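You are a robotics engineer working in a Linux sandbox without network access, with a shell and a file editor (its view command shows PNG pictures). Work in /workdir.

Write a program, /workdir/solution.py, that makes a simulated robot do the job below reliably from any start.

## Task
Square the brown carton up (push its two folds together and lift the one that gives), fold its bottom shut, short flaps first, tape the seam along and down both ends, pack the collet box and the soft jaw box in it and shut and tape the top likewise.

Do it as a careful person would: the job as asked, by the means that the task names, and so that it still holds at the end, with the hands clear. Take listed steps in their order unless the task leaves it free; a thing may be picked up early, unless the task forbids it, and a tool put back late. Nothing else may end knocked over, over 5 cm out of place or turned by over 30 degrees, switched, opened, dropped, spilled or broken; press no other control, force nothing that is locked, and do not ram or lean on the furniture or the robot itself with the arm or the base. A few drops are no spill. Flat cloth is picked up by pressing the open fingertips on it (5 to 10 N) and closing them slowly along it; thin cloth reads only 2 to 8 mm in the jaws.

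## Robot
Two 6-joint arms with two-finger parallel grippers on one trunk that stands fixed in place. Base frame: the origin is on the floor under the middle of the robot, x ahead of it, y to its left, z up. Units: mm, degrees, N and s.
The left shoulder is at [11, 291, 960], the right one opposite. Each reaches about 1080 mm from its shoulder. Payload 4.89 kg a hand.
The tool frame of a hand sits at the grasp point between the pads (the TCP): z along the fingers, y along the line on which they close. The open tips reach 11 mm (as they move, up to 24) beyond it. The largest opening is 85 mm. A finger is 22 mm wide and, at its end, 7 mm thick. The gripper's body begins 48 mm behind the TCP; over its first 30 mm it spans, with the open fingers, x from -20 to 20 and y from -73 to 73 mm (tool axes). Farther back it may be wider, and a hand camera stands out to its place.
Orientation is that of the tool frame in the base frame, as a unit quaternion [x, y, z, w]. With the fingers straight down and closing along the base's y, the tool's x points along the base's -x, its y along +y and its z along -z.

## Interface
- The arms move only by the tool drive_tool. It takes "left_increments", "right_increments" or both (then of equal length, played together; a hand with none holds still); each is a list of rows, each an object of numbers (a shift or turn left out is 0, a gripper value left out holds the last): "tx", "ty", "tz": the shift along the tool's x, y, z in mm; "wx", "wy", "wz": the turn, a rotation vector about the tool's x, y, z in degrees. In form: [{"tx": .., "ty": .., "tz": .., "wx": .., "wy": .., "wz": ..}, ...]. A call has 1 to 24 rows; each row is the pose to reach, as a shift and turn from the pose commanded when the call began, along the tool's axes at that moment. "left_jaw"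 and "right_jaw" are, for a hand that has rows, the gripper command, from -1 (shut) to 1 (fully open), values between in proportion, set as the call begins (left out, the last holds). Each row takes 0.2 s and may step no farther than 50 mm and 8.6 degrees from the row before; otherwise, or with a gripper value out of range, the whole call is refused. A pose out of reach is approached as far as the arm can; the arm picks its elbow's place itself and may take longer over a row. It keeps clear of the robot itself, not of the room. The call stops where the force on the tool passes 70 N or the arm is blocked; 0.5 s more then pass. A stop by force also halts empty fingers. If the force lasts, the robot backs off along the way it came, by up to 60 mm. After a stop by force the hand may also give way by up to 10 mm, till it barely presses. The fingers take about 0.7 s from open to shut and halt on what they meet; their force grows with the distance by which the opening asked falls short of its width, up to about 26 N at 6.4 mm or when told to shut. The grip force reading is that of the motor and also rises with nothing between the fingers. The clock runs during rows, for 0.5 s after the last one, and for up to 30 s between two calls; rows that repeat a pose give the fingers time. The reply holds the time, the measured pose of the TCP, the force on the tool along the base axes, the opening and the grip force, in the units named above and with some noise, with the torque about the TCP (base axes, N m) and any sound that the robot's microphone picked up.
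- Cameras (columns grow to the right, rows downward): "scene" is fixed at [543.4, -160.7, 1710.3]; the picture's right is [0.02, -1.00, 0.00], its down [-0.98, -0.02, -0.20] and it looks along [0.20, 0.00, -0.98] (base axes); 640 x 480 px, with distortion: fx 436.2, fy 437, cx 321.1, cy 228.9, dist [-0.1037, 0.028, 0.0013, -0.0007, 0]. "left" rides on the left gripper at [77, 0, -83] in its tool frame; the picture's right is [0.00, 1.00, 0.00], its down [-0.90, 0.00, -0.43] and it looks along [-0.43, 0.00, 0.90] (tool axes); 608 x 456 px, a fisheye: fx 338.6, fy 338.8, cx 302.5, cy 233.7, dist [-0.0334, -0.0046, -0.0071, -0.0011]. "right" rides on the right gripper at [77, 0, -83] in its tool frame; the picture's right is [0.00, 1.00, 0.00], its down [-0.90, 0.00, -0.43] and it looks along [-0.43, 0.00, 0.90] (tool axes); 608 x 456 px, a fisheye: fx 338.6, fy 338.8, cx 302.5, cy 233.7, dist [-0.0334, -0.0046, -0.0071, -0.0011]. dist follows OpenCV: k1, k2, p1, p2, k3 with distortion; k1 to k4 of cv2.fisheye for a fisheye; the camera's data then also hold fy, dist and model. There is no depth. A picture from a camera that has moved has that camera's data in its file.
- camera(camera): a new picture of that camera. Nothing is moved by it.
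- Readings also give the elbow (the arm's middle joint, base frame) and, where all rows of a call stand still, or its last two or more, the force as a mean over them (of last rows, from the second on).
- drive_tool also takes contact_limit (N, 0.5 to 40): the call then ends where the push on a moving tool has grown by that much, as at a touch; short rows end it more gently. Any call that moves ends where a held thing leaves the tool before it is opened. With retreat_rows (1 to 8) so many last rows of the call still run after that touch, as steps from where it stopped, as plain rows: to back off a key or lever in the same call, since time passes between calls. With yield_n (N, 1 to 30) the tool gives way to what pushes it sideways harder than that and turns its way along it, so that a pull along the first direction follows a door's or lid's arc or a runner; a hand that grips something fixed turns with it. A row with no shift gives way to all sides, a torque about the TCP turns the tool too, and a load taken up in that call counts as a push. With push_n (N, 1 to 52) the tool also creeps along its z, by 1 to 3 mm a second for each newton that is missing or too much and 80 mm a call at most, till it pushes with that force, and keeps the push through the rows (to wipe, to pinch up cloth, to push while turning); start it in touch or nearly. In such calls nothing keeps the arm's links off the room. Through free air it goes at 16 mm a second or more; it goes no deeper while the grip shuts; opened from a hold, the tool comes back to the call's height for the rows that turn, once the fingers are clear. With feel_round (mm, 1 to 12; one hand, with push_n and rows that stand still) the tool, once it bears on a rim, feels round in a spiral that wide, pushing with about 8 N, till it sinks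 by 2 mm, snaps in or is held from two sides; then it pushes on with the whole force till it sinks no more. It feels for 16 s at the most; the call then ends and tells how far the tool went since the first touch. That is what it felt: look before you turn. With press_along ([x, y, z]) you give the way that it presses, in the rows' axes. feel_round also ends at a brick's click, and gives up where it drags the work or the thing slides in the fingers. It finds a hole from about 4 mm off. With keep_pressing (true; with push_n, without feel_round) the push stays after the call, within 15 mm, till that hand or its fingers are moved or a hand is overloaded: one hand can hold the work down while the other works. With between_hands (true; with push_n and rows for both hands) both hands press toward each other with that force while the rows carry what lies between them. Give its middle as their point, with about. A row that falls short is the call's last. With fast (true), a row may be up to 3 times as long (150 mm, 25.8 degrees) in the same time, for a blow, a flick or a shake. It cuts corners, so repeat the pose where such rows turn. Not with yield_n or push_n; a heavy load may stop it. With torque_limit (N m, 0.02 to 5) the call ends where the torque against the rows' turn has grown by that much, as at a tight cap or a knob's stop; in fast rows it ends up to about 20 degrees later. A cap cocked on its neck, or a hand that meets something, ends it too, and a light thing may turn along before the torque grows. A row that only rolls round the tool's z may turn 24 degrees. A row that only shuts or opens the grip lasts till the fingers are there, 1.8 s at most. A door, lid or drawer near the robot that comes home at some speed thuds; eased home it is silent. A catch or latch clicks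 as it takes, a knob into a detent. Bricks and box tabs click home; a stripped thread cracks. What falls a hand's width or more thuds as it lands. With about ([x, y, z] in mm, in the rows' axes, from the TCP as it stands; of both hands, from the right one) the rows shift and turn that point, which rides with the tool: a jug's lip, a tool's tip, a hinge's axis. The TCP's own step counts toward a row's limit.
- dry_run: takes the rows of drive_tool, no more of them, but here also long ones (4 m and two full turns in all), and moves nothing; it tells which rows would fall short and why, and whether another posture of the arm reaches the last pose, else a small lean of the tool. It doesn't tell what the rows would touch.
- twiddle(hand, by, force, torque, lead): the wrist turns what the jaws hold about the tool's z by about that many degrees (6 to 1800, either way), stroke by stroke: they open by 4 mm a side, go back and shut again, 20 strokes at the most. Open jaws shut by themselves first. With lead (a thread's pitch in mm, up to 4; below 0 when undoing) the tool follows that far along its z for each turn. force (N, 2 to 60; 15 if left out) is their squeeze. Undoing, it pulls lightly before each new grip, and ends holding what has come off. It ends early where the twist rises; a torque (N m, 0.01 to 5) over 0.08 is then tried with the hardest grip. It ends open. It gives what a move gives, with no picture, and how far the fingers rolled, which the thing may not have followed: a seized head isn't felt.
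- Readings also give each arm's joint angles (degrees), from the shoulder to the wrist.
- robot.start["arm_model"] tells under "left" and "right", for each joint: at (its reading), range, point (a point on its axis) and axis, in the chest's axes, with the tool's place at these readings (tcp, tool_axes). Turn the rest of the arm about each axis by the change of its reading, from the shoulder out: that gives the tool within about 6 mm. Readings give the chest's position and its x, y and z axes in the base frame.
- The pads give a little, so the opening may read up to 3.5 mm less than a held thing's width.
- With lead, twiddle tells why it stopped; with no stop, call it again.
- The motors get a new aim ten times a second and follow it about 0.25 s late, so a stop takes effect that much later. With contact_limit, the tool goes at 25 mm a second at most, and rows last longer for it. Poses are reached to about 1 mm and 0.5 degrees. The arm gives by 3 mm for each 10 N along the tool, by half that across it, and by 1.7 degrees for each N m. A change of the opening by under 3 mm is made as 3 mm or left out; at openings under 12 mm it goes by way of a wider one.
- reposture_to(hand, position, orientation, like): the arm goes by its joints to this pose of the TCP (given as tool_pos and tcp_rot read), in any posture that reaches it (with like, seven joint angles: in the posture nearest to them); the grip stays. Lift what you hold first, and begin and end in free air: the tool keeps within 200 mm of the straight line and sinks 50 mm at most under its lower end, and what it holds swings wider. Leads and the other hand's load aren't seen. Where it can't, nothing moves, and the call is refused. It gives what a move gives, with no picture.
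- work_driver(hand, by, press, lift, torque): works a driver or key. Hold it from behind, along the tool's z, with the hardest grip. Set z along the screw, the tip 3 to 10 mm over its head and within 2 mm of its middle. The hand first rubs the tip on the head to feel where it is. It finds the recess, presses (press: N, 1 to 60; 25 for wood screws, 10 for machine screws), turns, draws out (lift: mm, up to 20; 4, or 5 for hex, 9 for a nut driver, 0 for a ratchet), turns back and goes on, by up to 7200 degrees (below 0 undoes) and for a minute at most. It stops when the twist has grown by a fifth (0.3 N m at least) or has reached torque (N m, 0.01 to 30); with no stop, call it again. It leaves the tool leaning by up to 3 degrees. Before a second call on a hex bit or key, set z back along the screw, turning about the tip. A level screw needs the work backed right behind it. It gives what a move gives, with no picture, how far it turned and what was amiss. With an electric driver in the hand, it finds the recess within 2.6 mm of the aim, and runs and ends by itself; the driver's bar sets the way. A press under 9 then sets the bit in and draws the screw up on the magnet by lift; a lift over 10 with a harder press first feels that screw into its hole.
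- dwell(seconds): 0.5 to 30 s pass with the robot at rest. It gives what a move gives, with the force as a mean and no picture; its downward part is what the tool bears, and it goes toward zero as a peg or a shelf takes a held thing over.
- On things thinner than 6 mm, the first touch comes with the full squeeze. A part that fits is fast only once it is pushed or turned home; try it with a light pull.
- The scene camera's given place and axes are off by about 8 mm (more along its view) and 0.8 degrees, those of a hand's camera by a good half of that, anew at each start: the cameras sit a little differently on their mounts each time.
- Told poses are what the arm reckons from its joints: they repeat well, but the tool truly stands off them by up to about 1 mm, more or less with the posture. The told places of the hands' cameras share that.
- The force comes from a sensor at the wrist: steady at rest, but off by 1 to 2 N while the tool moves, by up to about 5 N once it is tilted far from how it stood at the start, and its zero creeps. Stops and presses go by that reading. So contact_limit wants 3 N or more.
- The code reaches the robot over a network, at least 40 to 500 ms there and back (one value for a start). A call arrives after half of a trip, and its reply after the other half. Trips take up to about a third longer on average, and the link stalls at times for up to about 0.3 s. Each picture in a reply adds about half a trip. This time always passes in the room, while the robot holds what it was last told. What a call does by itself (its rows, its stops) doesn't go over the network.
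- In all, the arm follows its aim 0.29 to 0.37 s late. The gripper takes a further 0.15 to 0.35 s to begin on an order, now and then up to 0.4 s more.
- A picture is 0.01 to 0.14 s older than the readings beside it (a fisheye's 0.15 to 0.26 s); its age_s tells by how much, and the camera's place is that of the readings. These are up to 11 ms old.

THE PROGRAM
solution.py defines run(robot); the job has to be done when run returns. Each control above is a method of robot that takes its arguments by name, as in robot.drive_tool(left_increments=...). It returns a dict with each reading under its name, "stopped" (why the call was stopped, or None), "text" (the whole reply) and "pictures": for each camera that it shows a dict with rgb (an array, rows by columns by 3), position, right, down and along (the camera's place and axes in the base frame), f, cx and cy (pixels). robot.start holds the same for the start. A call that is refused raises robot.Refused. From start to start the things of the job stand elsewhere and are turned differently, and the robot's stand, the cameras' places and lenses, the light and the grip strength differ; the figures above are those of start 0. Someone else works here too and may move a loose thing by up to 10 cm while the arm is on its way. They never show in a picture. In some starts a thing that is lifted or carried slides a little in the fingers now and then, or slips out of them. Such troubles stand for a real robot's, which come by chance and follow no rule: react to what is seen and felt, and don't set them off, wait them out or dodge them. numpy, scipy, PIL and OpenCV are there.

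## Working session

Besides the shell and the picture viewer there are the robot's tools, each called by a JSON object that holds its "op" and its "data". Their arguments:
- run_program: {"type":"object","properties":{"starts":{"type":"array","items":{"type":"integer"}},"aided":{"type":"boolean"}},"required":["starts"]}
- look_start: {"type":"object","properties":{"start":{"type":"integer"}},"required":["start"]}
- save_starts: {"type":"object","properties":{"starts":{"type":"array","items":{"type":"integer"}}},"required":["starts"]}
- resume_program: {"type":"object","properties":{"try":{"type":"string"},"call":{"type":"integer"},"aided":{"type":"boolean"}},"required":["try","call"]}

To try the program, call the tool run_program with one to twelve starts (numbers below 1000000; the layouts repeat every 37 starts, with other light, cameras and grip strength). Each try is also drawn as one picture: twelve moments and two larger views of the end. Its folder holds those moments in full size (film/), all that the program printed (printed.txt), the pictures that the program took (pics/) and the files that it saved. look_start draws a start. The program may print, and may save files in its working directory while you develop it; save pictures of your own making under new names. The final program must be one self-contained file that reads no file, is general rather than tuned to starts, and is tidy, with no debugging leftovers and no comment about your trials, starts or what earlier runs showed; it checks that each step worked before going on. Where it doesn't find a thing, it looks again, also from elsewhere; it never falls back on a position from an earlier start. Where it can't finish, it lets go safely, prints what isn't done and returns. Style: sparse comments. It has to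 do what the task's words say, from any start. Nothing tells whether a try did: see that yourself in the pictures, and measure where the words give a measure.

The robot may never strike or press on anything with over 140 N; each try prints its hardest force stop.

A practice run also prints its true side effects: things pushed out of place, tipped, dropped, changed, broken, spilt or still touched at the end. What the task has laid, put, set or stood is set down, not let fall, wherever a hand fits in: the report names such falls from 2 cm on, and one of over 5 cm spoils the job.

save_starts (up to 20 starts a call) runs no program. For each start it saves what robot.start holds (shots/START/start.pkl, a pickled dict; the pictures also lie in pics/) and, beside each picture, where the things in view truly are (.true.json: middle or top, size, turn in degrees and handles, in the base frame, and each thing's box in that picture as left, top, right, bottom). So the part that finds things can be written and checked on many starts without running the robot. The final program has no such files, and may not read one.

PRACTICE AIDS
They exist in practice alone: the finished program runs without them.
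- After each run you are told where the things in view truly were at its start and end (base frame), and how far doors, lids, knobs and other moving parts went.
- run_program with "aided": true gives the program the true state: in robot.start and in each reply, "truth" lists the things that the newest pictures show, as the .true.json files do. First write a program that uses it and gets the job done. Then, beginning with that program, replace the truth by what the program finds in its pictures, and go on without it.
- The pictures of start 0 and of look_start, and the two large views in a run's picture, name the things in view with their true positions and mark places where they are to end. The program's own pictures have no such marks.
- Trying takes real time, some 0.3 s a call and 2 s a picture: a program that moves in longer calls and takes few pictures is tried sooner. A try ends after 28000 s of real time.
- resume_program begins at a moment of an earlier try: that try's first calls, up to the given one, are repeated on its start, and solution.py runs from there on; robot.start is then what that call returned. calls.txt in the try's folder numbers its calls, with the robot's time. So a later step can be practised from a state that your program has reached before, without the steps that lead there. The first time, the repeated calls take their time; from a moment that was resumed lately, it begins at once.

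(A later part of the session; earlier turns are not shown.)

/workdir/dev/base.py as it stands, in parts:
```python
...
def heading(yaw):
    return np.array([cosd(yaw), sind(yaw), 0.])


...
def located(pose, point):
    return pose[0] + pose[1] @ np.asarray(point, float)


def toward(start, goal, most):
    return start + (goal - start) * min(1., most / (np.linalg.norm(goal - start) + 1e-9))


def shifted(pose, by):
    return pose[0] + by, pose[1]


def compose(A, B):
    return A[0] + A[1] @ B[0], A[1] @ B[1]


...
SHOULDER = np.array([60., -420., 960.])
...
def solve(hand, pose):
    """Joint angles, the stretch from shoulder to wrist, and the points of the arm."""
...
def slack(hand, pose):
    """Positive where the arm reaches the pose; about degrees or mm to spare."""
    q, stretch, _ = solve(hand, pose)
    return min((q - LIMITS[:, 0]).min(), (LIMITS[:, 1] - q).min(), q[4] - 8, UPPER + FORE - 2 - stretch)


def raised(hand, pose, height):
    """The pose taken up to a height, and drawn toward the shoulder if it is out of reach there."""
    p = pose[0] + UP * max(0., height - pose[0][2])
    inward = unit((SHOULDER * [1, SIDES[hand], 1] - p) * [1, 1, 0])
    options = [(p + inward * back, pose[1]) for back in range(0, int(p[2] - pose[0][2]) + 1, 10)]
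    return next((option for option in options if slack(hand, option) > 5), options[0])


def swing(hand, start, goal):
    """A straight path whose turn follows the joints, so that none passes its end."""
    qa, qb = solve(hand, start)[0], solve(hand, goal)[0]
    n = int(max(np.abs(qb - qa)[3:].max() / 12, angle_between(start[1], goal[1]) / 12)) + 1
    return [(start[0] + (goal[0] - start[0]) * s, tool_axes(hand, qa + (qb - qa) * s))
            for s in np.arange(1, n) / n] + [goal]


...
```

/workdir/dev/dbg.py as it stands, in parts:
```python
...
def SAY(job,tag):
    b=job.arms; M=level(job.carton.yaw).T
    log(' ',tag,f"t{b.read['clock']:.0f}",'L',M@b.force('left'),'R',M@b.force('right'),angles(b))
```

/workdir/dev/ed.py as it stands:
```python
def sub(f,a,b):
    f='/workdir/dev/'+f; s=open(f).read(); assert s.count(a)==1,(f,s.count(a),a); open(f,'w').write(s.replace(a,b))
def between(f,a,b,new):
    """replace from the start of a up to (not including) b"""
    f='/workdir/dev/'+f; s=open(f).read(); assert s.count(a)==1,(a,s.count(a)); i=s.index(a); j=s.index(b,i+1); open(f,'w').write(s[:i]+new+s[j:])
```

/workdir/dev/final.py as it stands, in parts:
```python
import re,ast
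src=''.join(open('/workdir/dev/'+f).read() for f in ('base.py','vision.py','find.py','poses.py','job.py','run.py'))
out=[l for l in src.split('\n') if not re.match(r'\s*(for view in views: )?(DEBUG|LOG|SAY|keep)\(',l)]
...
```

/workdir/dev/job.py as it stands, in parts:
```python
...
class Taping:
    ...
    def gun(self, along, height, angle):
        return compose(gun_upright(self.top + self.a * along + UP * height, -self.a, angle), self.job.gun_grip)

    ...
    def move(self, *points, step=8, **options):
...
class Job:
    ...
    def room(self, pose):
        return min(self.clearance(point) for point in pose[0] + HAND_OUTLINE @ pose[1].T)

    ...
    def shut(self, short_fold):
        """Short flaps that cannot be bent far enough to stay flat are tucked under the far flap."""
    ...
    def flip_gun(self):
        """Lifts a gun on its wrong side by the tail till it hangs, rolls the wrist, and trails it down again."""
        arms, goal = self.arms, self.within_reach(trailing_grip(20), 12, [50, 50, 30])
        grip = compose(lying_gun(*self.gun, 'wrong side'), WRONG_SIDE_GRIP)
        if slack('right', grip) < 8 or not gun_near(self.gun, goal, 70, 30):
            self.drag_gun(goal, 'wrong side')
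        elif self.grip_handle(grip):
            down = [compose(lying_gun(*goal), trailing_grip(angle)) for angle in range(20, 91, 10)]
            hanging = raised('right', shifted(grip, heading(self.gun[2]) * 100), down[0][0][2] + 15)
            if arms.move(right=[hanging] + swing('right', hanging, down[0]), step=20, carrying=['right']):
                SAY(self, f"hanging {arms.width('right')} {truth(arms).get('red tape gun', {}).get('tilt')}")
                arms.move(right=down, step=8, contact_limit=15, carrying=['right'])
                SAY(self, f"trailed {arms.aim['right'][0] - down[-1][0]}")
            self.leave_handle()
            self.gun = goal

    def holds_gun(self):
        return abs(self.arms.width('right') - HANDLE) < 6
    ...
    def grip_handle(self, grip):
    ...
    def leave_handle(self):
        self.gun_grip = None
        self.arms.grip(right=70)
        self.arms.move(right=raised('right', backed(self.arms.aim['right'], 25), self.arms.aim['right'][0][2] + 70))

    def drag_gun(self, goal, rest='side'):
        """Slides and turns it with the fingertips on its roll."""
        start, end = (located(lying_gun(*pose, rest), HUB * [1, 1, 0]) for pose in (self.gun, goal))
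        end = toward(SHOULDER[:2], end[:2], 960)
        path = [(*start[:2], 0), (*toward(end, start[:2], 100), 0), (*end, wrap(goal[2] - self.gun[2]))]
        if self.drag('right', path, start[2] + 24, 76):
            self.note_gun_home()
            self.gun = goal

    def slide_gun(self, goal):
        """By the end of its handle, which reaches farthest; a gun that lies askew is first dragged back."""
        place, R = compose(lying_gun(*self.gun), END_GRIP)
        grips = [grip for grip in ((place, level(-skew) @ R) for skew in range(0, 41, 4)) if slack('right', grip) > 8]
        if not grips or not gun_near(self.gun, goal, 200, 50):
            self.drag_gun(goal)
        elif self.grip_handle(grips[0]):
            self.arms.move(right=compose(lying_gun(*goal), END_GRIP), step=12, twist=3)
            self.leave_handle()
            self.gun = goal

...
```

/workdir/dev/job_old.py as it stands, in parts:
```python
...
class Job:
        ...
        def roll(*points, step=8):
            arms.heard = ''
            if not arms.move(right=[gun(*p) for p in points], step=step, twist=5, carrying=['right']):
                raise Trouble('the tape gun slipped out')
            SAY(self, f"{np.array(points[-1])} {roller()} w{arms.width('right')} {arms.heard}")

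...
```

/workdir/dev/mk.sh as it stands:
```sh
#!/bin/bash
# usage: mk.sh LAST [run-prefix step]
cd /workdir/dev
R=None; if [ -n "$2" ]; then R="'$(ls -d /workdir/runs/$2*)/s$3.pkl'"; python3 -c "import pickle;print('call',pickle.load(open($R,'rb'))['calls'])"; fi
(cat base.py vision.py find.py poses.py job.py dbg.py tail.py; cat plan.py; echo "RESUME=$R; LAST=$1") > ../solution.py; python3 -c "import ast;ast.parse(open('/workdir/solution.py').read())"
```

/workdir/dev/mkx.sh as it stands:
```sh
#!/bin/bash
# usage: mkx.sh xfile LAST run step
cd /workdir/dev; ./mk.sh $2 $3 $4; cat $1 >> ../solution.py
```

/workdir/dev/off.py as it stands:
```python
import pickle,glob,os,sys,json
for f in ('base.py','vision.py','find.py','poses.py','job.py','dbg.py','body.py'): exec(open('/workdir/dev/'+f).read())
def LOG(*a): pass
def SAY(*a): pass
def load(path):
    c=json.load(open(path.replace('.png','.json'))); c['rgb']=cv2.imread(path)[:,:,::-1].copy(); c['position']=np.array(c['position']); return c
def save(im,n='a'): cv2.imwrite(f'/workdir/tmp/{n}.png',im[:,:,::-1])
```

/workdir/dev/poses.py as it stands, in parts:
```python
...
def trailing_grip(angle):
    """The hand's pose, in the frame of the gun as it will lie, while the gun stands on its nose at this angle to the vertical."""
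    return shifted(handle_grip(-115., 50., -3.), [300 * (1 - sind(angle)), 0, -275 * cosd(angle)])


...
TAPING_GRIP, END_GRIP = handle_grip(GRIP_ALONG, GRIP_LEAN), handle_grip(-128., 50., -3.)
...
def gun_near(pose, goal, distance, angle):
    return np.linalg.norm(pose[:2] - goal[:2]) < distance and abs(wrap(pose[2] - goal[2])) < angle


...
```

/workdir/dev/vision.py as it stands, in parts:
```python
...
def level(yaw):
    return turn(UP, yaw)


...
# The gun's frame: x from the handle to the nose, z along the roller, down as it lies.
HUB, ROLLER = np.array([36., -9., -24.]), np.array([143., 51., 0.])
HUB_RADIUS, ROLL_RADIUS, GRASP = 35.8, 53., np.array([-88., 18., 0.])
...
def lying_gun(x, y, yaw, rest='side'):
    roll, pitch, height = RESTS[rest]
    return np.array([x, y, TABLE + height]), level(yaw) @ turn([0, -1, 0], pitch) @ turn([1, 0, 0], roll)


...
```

View /workdir/tmp/a.png

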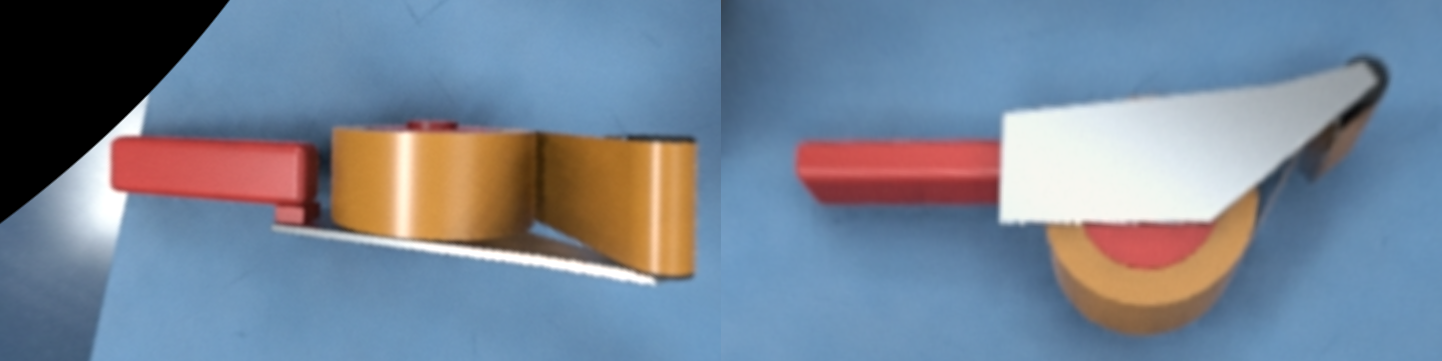

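```bash
cd /workdir/dev; cat > /tmp/e.py <<'EOF'
exec(open('/workdir/dev/ed.py').read())
J='job.py'
between(J,"        if slack('right', grip) < 8 or not gun_near(self.gun, goal, 70, 30):","                SAY(self, f\"hanging","""        down = [compose(lying_gun(*goal), trailing_grip(angle)) for angle in range(20, 91, 10)]
        hanging = raised('right', shifted(grip, heading(self.gun[2]) * 100), down[0][0][2] + 15)
        way = [hanging] + swing('right', hanging, down[0])
        reached = min(slack('right', pose) for pose in [grip] + way) > 4
        if not (reached and self.room(grip) > 20 and gun_near(self.gun, goal, 150, 60)):
            self.drag_gun(goal, 'wrong side')
        elif self.grip_handle(grip):
            if arms.move(right=way, step=20, carrying=['right']):
""")
between(J,'        """Slides and turns it with the fingertips on its roll."""',"        end = toward(SHOULDER",'''        """Slides and turns it with the fingertips on its roll, or on the plate behind the roll."""
        face, opening = (HUB, 76) if rest == 'side' else (PLATE, 40)
        start, end = (located(lying_gun(*pose, rest), face) for pose in (self.gun, goal))
''')
sub(J,"path, start[2] + 24, 76)","path, start[2], opening)")
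sub('vision.py',"HUB, ROLLER = np.array([36., -9., -24.]), np.array([143., 51., 0.])","HUB, PLATE, ROLLER = np.array([36., -9., -24.]), np.array([36., 10., 30.]), np.array([143., 51., 0.])")
EOF
python3 /tmp/e.py; sed -i 's/DROPS=.*/DROPS=[(340,60,60,60),(370,60,110,70),(360,90,30,60)]/' x11.py; ./mkx.sh x11.py 11 051_start222 10; cat ../tmp/fl2.py
```

```text
call 417
exec(open('/workdir/dev/mock.py').read())
print(handle_grip(-43,25)[1].round(2), axes(np.array([sind(25),0,cosd(25)]),np.array([1.,0,0])).round(2))
out={}; rng=np.random.default_rng(0)
for k in LAY:
    r,j=make(k); j.boxes={}; j.carton=Carton(j.spot,-45.,1,90.); j.gun_home=j.gun.copy(); goal=j.within_reach(trailing_grip(20),12,[50,50,30])
    j.gun=goal+rng.uniform(-1,1,3)*[35,35,20]; j.see_gun(); j.flip_gun(); o={}; report(r,j,o)
    G=lying_gun(*goal); pts=[located(G,p) for p in ((-150,18,0),(36,-62,0),(36,44,0),(150,55,0))]
    print(k,(goal-j.gun_home).round(),round(min(inside(j.table,p) for p in pts)),round(min(j.clearance(p) for p in pts)),{t:{kk:x[0] for kk,x in d.items() if x[0]<LIM[kk]} for t,d in o.items() if any(x[0]<LIM[kk] for kk,x in d.items())})
```

{"op": "resume_program", "data": {"try": "051_start222", "call": 417, "aided": true}}

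```text
start 222: the program ran to its end; ended at 1529 s after 187 calls; force stops 0; side effects: none; picture: runs/062_start222/film.png
truly, at the start (base frame, mm): brown carton middle [745.0, -153.0, 742.0], turned -17.0 degrees; collet box middle [561.0, -58.0, 758.0], turned -160.0 degrees; brown carton inside top [732.0, -195.0, 813.0], turned -17.0 degrees; soft jaw box middle [651.0, 144.0, 760.0], turned 19.0 degrees; brown carton left bottom flap middle [692.0, -223.0, 748.0], turned to 0.0 degrees (shut 90.0, open 0.0); brown carton left top flap middle [740.0, -65.0, 748.0], turned to 0.0 degrees (shut 90.0, open 0.0); brown carton front bottom flap middle [719.0, -235.0, 742.0], turned to 0.0 degrees (shut 90.0, open 0.0); brown carton front top flap middle [770.0, -70.0, 742.0], turned to 0.0 degrees (shut 90.0, open 0.0); brown carton back bottom flap middle [853.0, -276.0, 751.0], turned to 0.0 degrees (shut 90.0, open 0.0); brown carton left wall middle [716.0, -144.0, 748.0], turned to 2.0 degrees (shut 90.0, open 0.0); brown carton back wall middle [878.0, -193.0, 751.0], turned to 178.0 degrees (shut 90.0, open 0.0); leaflet middle [995.0, 104.0, 873.0], turned -38.0 degrees; red tape gun middle [991.0, -352.0, 769.0], turned 50.0 degrees; brown carton back top flap middle [904.0, -111.0, 751.0], turned to 0.0 degrees (shut 90.0, open 0.0)
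truly, at the end (base frame, mm): brown carton middle [705.0, 0.0, 792.0], turned -47.0 degrees; brown carton left top flap middle [610.0, -2.0, 839.0], turned to 90.0 degrees (shut 90.0, open 0.0); brown carton left wall middle [584.0, 23.0, 792.0], turned to 87.7 degrees (shut 90.0, open 0.0); brown carton front top flap middle [679.0, -25.0, 843.0], turned to 90.3 degrees (shut 90.0, open 0.0); brown carton back top flap middle [630.0, -78.0, 843.0], turned to 90.3 degrees (shut 90.0, open 0.0); brown carton back wall middle [603.0, -102.0, 792.0], turned to 92.3 degrees (shut 90.0, open 0.0); brown carton back bottom flap middle [630.0, -78.0, 742.0], turned to 90.0 degrees (shut 90.0, open 0.0); brown carton right top flap middle [698.0, -101.0, 839.0], turned to 90.0 degrees (shut 90.0, open 0.0); red tape gun middle [992.0, -353.0, 769.0], turned 50.0 degrees; brown carton right wall middle [724.0, -126.0, 792.0], turned to 87.7 degrees (shut 90.0, open 0.0); leaflet middle [995.0, 104.0, 873.0], turned -38.0 degrees
truly, parts that move: brown carton left bottom flap turns from 90 (shut) to 0 (open) degrees: 0 at the start, 0 to 0 on the way, 0 at the end; brown carton left top flap turns from 90 (shut) to 0 (open) degrees: 0 at the start, 0 to 90.1 on the way, 90 at the end; brown carton front bottom flap turns from 90 (shut) to 0 (open) degrees: 0 at the start, 0 to 0 on the way, 0 at the end; brown carton front top flap turns from 90 (shut) to 0 (open) degrees: 0 at the start, 0 to 90.4 on the way, 90.3 at the end; brown carton back bottom flap turns from 90 (shut) to 0 (open) degrees: 0 at the start, 0 to 90 on the way, 90 at the end; brown carton left wall turns from 90 (shut) to 0 (open) degrees: 2 at the start, 2 to 87.7 on the way, 87.7 at the end; brown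 carton back wall turns from 90 (shut) to 0 (open) degrees: 178 at the start, 92.3 to 178 on the way, 92.3 at the end; brown carton back top flap turns from 90 (shut) to 0 (open) degrees: 0 at the start, 0 to 90.4 on the way, 90.3 at the end
DROP (array([ 862.1, -325.9,   56.8]), 'roll')
DROP (array([ 939.8, -404.3,  101.6]), 'roll')
DROP None
TROUBLE 1451.2 the right arm fell short
all done
```

```bash
cd /workdir; cut -c1-110 runs/062*/log.txt
```

```text
== 10 finish call 417
gun t992 n420 (array([1001.7, -394.3,  138.9]), 'roll') [1002.0, -394.0, 789.0] 138.0 
gun t1022 n429 (array([1083.7, -320.9,  112.5]), 'side') [1085.0, -320.0, 769.0] 113.0 
  dragged True off 0.4 19 z [ 0.6  0.1 -0.8] t1035 L [ 0.9 -1.  -0.3] R [1.6 2.3 6. ] lw=88 c=[717, -20, 792] 
gun t1042 n436 (array([ 995.1, -349.3,   53.8]), 'side') [996.0, -349.0, 769.0] 54.0 
grip t1065 n444 [-45.6  29.6   0.9   1.4] 31 0.0 {'yaw': 127.0, 'tilt': 94} 
DROP 340 60 60 60 -> (array([ 862.1, -325.9,   56.8]), 'roll') [862.0, -325.0, 789.0] yaw 56.0 tilt 90
gun t1108 n459 (array([ 761.2, -275.4,   50.5]), 'wrong side') [758.0, -276.0, 767.0] 50.0 
  dragged True off 3.5 18 z [ 0.2  0.2 -0.9] t1125 L [ 0.4 -1.1 -0.4] R [-3.2 -2.2  6.9] lw=88 c=[716, -18, 79
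gun t1136 n468 (array([ 977.8, -352.9,   49. ]), 'wrong side') [978.0, -352.0, 767.0] 49.0 
  hanging 22.0 59 t1156 L [ 0.7 -0.4 -0.1] R [-1.6 -0.  -4.8] lw=88 c=[716, -18, 792] y=-44 t=90
  trailed [0. 0. 0.] t1173 L [ 0.6 -0.5 -0.3] R [-2.1 -2.5  8.1] lw=88 c=[716, -18, 792] y=-44 t=90
gun t1188 n482 (array([ 994.4, -346.5,   51. ]), 'side') [994.0, -348.0, 769.0] 51.0 
grip t1212 n490 [-41.5  29.2   0.7   1.2] 32 0.0 {'yaw': 130.0, 'tilt': 93} 
DROP 370 60 110 70 -> (array([ 939.8, -404.3,  101.6]), 'roll') [939.0, -404.0, 789.0] yaw 101.0 tilt 90
gun t1255 n505 (array([ 817.9, -440.6,  136.7]), 'wrong side') [815.0, -441.0, 767.0] 137.0 
  dragged True off 2.9 33 z [ 0.2  0.2 -0.9] t1271 L [ 0.8 -0.7 -0.3] R [-0.6 -3.1  5.1] lw=88 c=[716, -18, 79
gun t1278 n513 (array([ 983.7, -350.9,   49.7]), 'wrong side') [983.0, -351.0, 767.0] 50.0 
  hanging 22.0 63 t1299 L [ 0.6 -0.6 -0.6] R [-1.6  0.4 -4.8] lw=88 c=[716, -18, 792] y=-44 t=90
  trailed [0. 0. 0.] t1316 L [ 0.6 -0.6 -0.4] R [-3.2 -0.5 23.1] lw=88 c=[716, -18, 792] y=-44 t=90
gun t1330 n527 (array([ 993.2, -348.8,   51. ]), 'side') [994.0, -350.0, 769.0] 51.0 
grip t1356 n535 [-41.6  26.4   0.8   1.5] 34 0.0 {'yaw': 134.0, 'tilt': 90} 
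DROP 360 90 30 60 -> None [891.0, -261.0, 789.0] yaw 25.0 tilt 90
gun t1386 n548 None None None 
gun t1398 n553 None None None 
gun t1404 n556 (array([ 890.5, -260.4,   25.5]), 'roll') [891.0, -261.0, 789.0] 25.0 
gun t1434 n565 (array([ 933.8, -353.9,    0.2]), 'side') [934.0, -355.0, 769.0] 0.0 
  STOP t 1448.2 stopped in row 4 (right hand): the held thing left the tool; the comma
  MSG t 1451.2 right hand out of reach, approached as far as the arm can row 5 (row 5: joint 6 at its end (1 i
TROUBLE t1451 n571 the right arm fell short 
carton t1474 n582 3 [655.7 -51.4 -46.8  92.   91.8  90.   93.1  90. ] 103 0.13 | true [654.  -51.5] lw=88 c=[7
gun t1481 n585 (array([ 958.6, -398. ,  -12.6]), 'side') [958.0, -398.0, 769.0] -13.0 
  dragged True off 0.5 19 z [ 0.2 -0.2 -0.9] t1494 L [ 0.7 -0.6  0.4] R [ 0.6 -2.7  6.5] lw=88 c=[705, 0, 792]
  STOP t 1495.3 stopped in row 2 (right hand): the held thing left the tool; the comma
gun t1500 n593 (array([ 986.7, -357.1,   44.5]), 'side') [987.0, -358.0, 769.0] 44.0 
gun t1528 n604 (array([ 991.3, -353.3,   50.1]), 'side') [992.0, -353.0, 769.0] 50.0 
== 11 end call 604
```

```bash
cd /workdir; python3 - <<'EOF'
exec(open('/workdir/dev/off.py').read())
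for xy in ((934,-354),(990,-352),(1075,-305),(1000,-450)):
  for name,G in (('end',END_GRIP),('tape',TAPING_GRIP)):
    print(xy,name,[(y,int(solve('right',compose(lying_gun(*xy,y),G))[0][5]),int(slack('right',compose(lying_gun(*xy,y),G)))) for y in range(-10,101,15)])
EOF
```

```text
(934, -354) end [(-10, -175, 0), (5, 169, 5), (20, 152, 22), (35, 133, 41), (50, 111, 33), (65, 87, 32), (80, 67, 34), (95, 50, -39)]
(934, -354) tape [(-10, -175, 0), (5, 168, 6), (20, 151, 23), (35, 135, 39), (50, 118, 53), (65, 101, 50), (80, 85, 40), (95, 69, 14)]
(990, -352) end [(-10, -175, 0), (5, 169, 5), (20, 154, 20), (35, 135, 39), (50, 114, 34), (65, 90, 32), (80, 69, -4), (95, 52, -92)]
(990, -352) tape [(-10, -174, 0), (5, 169, 5), (20, 152, 22), (35, 136, 38), (50, 119, 45), (65, 102, 33), (80, 86, -1), (95, 70, -41)]
(1075, -305) end [(-10, -172, 2), (5, 173, 1), (20, 158, 16), (35, 141, 33), (50, 121, 36), (65, 98, 6), (80, 76, -75), (95, 57, -163)]
(1075, -305) tape [(-10, -171, 3), (5, 172, 2), (20, 156, 18), (35, 140, 13), (50, 123, -13), (65, 107, -46), (80, 90, -84), (95, 74, -123)]
(1000, -450) end [(-10, 178, -3), (5, 164, 10), (20, 147, 27), (35, 127, 38), (50, 105, 33), (65, 82, 32), (80, 62, -48), (95, 46, -134)]
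(1000, -450) tape [(-10, 178, -3), (5, 162, 12), (20, 146, 28), (35, 129, 45), (50, 113, 39), (65, 96, 13), (80, 80, -25), (95, 64, -64)]
```

```bash
cd /workdir/dev; cat > /tmp/e.py <<'EOF'
exec(open('/workdir/dev/ed.py').read())
J='job.py'
sub('base.py','''def raised(hand, pose, height):''','''def joint_travel(hand, start, goal):
    return np.abs(solve(hand, goal)[0] - solve(hand, start)[0]).max()


def raised(hand, pose, height):''')
between(J,"        place, R = compose(lying_gun(*self.gun), END_GRIP)","            self.leave_handle()\n            self.gun = goal\n\n    def within_reach","""        (place, R), end = (compose(lying_gun(*pose), END_GRIP) for pose in (self.gun, goal))
        grips = [grip for grip in ((place, level(-skew) @ R) for skew in range(0, 41, 4))
                 if slack('right', grip) > 8 and joint_travel('right', grip, end) < 100]
        if not grips or not gun_near(self.gun, goal, 200, 50):
            self.drag_gun(goal)
        elif self.grip_handle(grips[0]):
            self.arms.move(right=end, step=12, twist=3, carrying=['right'])
""")
EOF
python3 /tmp/e.py; cat > x12.py <<'EOF'

Job.fold_bottom=lambda self: self.shut(120)
EOF
./mkx.sh x12.py 5
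```

```text
(no output)
```

{"op": "run_program", "data": {"starts": [227,250,223,240], "aided": true}}

```text
start 227: the program ran to its end; ended at 555 s after 211 calls; force stops 0; side effects: none; picture: runs/063_start227/film.png
truly, at the start (base frame, mm): brown carton middle [702.0, -193.0, 742.0], turned -31.0 degrees; collet box middle [549.0, 81.0, 758.0], turned -102.0 degrees; brown carton inside top [678.0, -231.0, 813.0], turned -31.0 degrees; soft jaw box middle [719.0, 53.0, 760.0], turned -139.0 degrees; brown carton left bottom flap middle [633.0, -247.0, 748.0], turned to 0.0 degrees (shut 90.0, open 0.0); brown carton front bottom flap middle [657.0, -267.0, 742.0], turned to 0.0 degrees (shut 90.0, open 0.0); brown carton left wall middle [676.0, -177.0, 748.0], turned to 2.0 degrees (shut 90.0, open 0.0); brown carton back bottom flap middle [776.0, -339.0, 751.0], turned to 0.0 degrees (shut 90.0, open 0.0); brown carton left top flap middle [719.0, -107.0, 748.0], turned to 0.0 degrees (shut 90.0, open 0.0); brown carton back wall middle [821.0, -266.0, 751.0], turned to 178.0 degrees (shut 90.0, open 0.0); brown carton front top flap middle [747.0, -119.0, 742.0], turned to 0.0 degrees (shut 90.0, open 0.0); brown carton back top flap middle [866.0, -192.0, 751.0], turned to 0.0 degrees (shut 90.0, open 0.0); leaflet middle [994.0, 138.0, 873.0], turned -47.0 degrees
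truly, at the end (base frame, mm): brown carton middle [647.0, -87.0, 861.0], turned -42.0 degrees; collet box middle [418.0, 20.0, 758.0], turned 45.0 degrees; brown carton inside top [695.0, -34.0, 906.0], turned -42.0 degrees; soft jaw box middle [652.0, 276.0, 760.0], turned -135.0 degrees; brown carton right bottom flap middle [746.0, -79.0, 910.0], turned to 87.8 degrees (shut 90.0, open 0.0); brown carton left bottom flap middle [647.0, 9.0, 910.0], turned to 87.7 degrees (shut 90.0, open 0.0); brown carton right wall middle [772.0, -103.0, 861.0], turned to 88.8 degrees (shut 90.0, open 0.0); brown carton left wall middle [621.0, 34.0, 861.0], turned to 88.8 degrees (shut 90.0, open 0.0); brown carton front bottom flap middle [666.0, -66.0, 935.0], turned to 51.0 degrees (shut 90.0, open 0.0); brown carton back bottom flap middle [727.0, -3.0, 934.0], turned to 51.9 degrees (shut 90.0, open 0.0); brown carton back wall middle [746.0, 17.0, 861.0], turned to 91.2 degrees (shut 90.0, open 0.0); brown carton right top flap middle [772.0, -103.0, 779.0], turned to -0.0 degrees (shut 90.0, open 0.0); brown carton left top flap middle [621.0, 34.0, 779.0], turned to 0.0 degrees (shut 90.0, open 0.0); brown carton front top flap middle [647.0, -87.0, 775.0], turned to -0.3 degrees (shut 90.0, open 0.0); brown carton back top flap middle [745.0, 17.0, 775.0], turned to 2.0 degrees (shut 90.0, open 0.0); leaflet middle [994.0, 138.0, 873.0], turned -47.0 degrees
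truly, parts that move: brown carton left bottom flap turns from 90 (shut) to 0 (open) degrees: 0 at the start, 0 to 118.9 on the way, 87.7 at the end; brown carton front bottom flap turns from 90 (shut) to 0 (open) degrees: 0 at the start, 0 to 88.6 on the way, 51 at the end; brown carton left wall turns from 90 (shut) to 0 (open) degrees: 2 at the start, 2 to 135 on the way, 88.8 at the end; brown carton back bottom flap turns from 90 (shut) to 0 (open) degrees: 0 at the start, -0.1 to 89.5 on the way, 51.9 at the end; brown carton left top flap turns from 90 (shut) to 0 (open) degrees: 0 at the start, 0 to 0 on the way, 0 at the end; brown carton back wall turns from 90 (shut) to 0 (open) degrees: 178 at the start, 45 to 178 on the way, 91.2 at the end; brown carton front top flap turns from 90 (shut) to 0 (open) degrees: 0 at the start, -1 to 0.6 on the way, -0.3 at the end; brown carton back top flap turns from 90 (shut) to 0 (open) degrees: 0 at the start, -0.2 to 5.8 on the way, 2 at the end
all done

start 250: the program ran to its end; ended at 1167 s after 528 calls; force stops 0; side effects: none; picture: runs/063_start250/film.png
truly, at the start (base frame, mm): brown carton middle [703.0, -188.0, 742.0], turned -40.0 degrees; collet box middle [546.0, -26.0, 758.0], turned 159.0 degrees; brown carton inside top [675.0, -222.0, 813.0], turned -40.0 degrees; soft jaw box middle [533.0, 109.0, 760.0], turned 46.0 degrees; brown carton left bottom flap middle [628.0, -232.0, 748.0], turned to 0.0 degrees (shut 90.0, open 0.0); brown carton front bottom flap middle [648.0, -254.0, 742.0], turned to 0.0 degrees (shut 90.0, open 0.0); brown carton left wall middle [680.0, -169.0, 748.0], turned to 2.0 degrees (shut 90.0, open 0.0); brown carton back bottom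 flap middle [756.0, -344.0, 751.0], turned to 0.0 degrees (shut 90.0, open 0.0); brown carton back wall middle [811.0, -277.0, 751.0], turned to 178.0 degrees (shut 90.0, open 0.0); brown carton left top flap middle [733.0, -105.0, 748.0], turned to 0.0 degrees (shut 90.0, open 0.0); brown carton front top flap middle [758.0, -121.0, 742.0], turned to 0.0 degrees (shut 90.0, open 0.0); brown carton back top flap middle [866.0, -210.0, 751.0], turned to 0.0 degrees (shut 90.0, open 0.0)
truly, at the end (base frame, mm): brown carton middle [643.0, -86.0, 861.0], turned -43.0 degrees; collet box middle [416.0, 19.0, 758.0], turned -135.0 degrees; brown carton inside top [692.0, -34.0, 906.0], turned -43.0 degrees; soft jaw box middle [620.0, 264.0, 760.0], turned -135.0 degrees
truly, parts that move: brown carton left bottom flap turns from 90 (shut) to 0 (open) degrees: 0 at the start, 0 to 120.4 on the way, 83.1 at the end; brown carton front bottom flap turns from 90 (shut) to 0 (open) degrees: 0 at the start, -1.2 to 8.6 on the way, 1.5 at the end; brown carton left wall turns from 90 (shut) to 0 (open) degrees: 2 at the start, 2 to 135 on the way, 88.5 at the end; brown carton back bottom flap turns from 90 (shut) to 0 (open) degrees: 0 at the start, 0 to 62.1 on the way, 35.6 at the end; brown carton back wall turns from 90 (shut) to 0 (open) degrees: 178 at the start, 45 to 178 on the way, 91.5 at the end; brown carton left top flap turns from 90 (shut) to 0 (open) degrees: 0 at the start, 0 to 0 on the way, -0 at the end; brown carton front top flap turns from 90 (shut) to 0 (open) degrees: 0 at the start, -1 to 1.6 on the way, -0.5 at the end; brown carton back top flap turns from 90 (shut) to 0 (open) degrees: 0 at the start, -0.2 to 1.5 on the way, 0.7 at the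 end
TROUBLE 594.5 the flaps do not fold
TROUBLE 685.4 the flaps do not fold
TROUBLE 872.6 the flaps do not fold
TROUBLE 962.5 the flaps do not fold
TROUBLE 1153.0 the flaps do not fold
GAVE UP in fold_bottom the flaps do not fold

start 223: the program ran to its end; ended at 965 s after 456 calls; force stops 0; side effects: none; picture: runs/063_start223/film.png
truly, at the start (base frame, mm): brown carton middle [756.0, -222.0, 742.0], turned -28.0 degrees; collet box middle [498.0, 45.0, 758.0], turned 177.0 degrees; brown carton inside top [734.0, -261.0, 813.0], turned -28.0 degrees; soft jaw box middle [653.0, -27.0, 760.0], turned -6.0 degrees; brown carton left bottom flap middle [690.0, -280.0, 748.0], turned to 0.0 degrees (shut 90.0, open 0.0); brown carton front bottom flap middle [715.0, -298.0, 742.0], turned to 0.0 degrees (shut 90.0, open 0.0); brown carton left wall middle [729.0, -208.0, 748.0], turned to 2.0 degrees (shut 90.0, open 0.0); leaflet middle [929.0, 84.0, 873.0], turned -47.0 degrees; brown carton left top flap middle [768.0, -135.0, 748.0], turned to 0.0 degrees (shut 90.0, open 0.0); brown carton back bottom flap middle [838.0, -364.0, 751.0], turned to 0.0 degrees (shut 90.0, open 0.0); brown carton front top flap middle [796.0, -146.0, 742.0], turned to 0.0 degrees (shut 90.0, open 0.0)
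truly, at the end (base frame, mm): brown carton middle [592.0, -138.0, 861.0], turned -41.0 degrees; collet box middle [549.0, 193.0, 758.0], turned -135.0 degrees; brown carton inside top [640.0, -85.0, 906.0], turned -41.0 degrees; soft jaw box middle [655.0, 278.0, 760.0], turned 45.0 degrees; brown carton front bottom flap middle [593.0, -138.0, 948.0], turned to 1.4 degrees (shut 90.0, open 0.0)
truly, parts that move: brown carton left bottom flap turns from 90 (shut) to 0 (open) degrees: 0 at the start, 0 to 114.8 on the way, 81.8 at the end; brown carton front bottom flap turns from 90 (shut) to 0 (open) degrees: 0 at the start, 0 to 8.6 on the way, 1.4 at the end; brown carton left wall turns from 90 (shut) to 0 (open) degrees: 2 at the start, 2 to 135 on the way, 87.7 at the end; brown carton left top flap turns from 90 (shut) to 0 (open) degrees: 0 at the start, 0 to 0 on the way, 0 at the end; brown carton back bottom flap turns from 90 (shut) to 0 (open) degrees: 0 at the start, -1.8 to 62.7 on the way, 34.5 at the end; brown carton front top flap turns from 90 (shut) to 0 (open) degrees: 0 at the start, 0 to 1.3 on the way, 1.2 at the end; brown carton back top flap turns from 90 (shut) to 0 (open) degrees: 0 at the start, -0.1 to 1.4 on the way, 1 at the end; brown carton back wall turns from 90 (shut) to 0 (open) degrees: 178 at the start, 45 to 178 on the way, 92.3 at the end
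TROUBLE 445.5 the flaps do not fold
TROUBLE 603.1 the flaps do not fold
TROUBLE 732.4 the flaps do not fold
TROUBLE 822.2 the flaps do not fold
TROUBLE 951.3 the flaps do not fold
GAVE UP in fold_bottom the flaps do not fold

start 240: the program ran to its end; ended at 646 s after 282 calls; force stops 0; side effects: none; picture: runs/063_start240/film.png
truly, at the start (base frame, mm): brown carton middle [782.0, -153.0, 742.0], turned -67.0 degrees; collet box middle [547.0, -38.0, 758.0], turned -147.0 degrees; brown carton inside top [740.0, -170.0, 813.0], turned -67.0 degrees; soft jaw box middle [540.0, 91.0, 760.0], turned 36.0 degrees; brown carton back bottom flap middle [756.0, -315.0, 751.0], turned to 0.0 degrees (shut 90.0, open 0.0); brown carton front bottom flap middle [702.0, -186.0, 742.0], turned to 0.0 degrees (shut 90.0, open 0.0); brown carton left bottom flap middle [694.0, -157.0, 748.0], turned to 0.0 degrees (shut 90.0, open 0.0); brown carton back wall middle [836.0, -282.0, 751.0], turned to 178.0 degrees (shut 90.0, open 0.0); brown carton left wall middle [770.0, -125.0, 748.0], turned to 2.0 degrees (shut 90.0, open 0.0)
truly, at the end (base frame, mm): brown carton middle [581.0, -110.0, 861.0], turned -39.0 degrees; collet box middle [657.0, 239.0, 758.0], turned -136.0 degrees; brown carton inside top [626.0, -54.0, 906.0], turned -39.0 degrees; soft jaw box middle [533.0, 220.0, 760.0], turned -135.0 degrees; brown carton left bottom flap middle [575.0, -14.0, 910.0], turned to 88.0 degrees (shut 90.0, open 0.0); brown carton right bottom flap middle [680.0, -95.0, 909.0], turned to 88.0 degrees (shut 90.0, open 0.0); brown carton left wall middle [548.0, 9.0, 861.0], turned to 88.5 degrees (shut 90.0, open 0.0); brown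 carton right wall middle [707.0, -118.0, 861.0], turned to 88.5 degrees (shut 90.0, open 0.0); brown carton front bottom flap middle [599.0, -88.0, 934.0], turned to 51.5 degrees (shut 90.0, open 0.0); brown carton back bottom flap middle [656.0, -21.0, 934.0], turned to 51.6 degrees (shut 90.0, open 0.0); brown carton back wall middle [673.0, 1.0, 861.0], turned to 91.5 degrees (shut 90.0, open 0.0); brown carton left top flap middle [548.0, 9.0, 779.0], turned to 0.0 degrees (shut 90.0, open 0.0); brown carton right top flap middle [707.0, -118.0, 779.0], turned to -0.0 degrees (shut 90.0, open 0.0); brown carton front top flap middle [581.0, -110.0, 775.0], turned to -0.4 degrees (shut 90.0, open 0.0); brown carton back top flap middle [673.0, 0.0, 775.0], turned to 2.0 degrees (shut 90.0, open 0.0); leaflet middle [969.0, 7.0, 873.0], turned -51.0 degrees
truly, parts that move: brown carton back bottom flap turns from 90 (shut) to 0 (open) degrees: 0 at the start, -0.8 to 89.3 on the way, 51.6 at the end; brown carton front bottom flap turns from 90 (shut) to 0 (open) degrees: 0 at the start, -0.8 to 89.4 on the way, 51.5 at the end; brown carton left bottom flap turns from 90 (shut) to 0 (open) degrees: 0 at the start, 0 to 124.2 on the way, 88 at the end; brown carton back wall turns from 90 (shut) to 0 (open) degrees: 178 at the start, 45 to 178 on the way, 91.5 at the end; brown carton left wall turns from 90 (shut) to 0 (open) degrees: 2 at the start, 2 to 135 on the way, 88.5 at the end; brown carton left top flap turns from 90 (shut) to 0 (open) degrees: 0 at the start, 0 to 0 on the way, 0 at the end; brown carton front top flap turns from 90 (shut) to 0 (open) degrees: 0 at the start, -1 to 1.3 on the way, -0.4 at the end; brown carton back top flap turns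 from 90 (shut) to 0 (open) degrees: 0 at the start, 0 to 3.3 on the way, 2 at the end
TROUBLE 587.3 the flaps do not fold
all done
```

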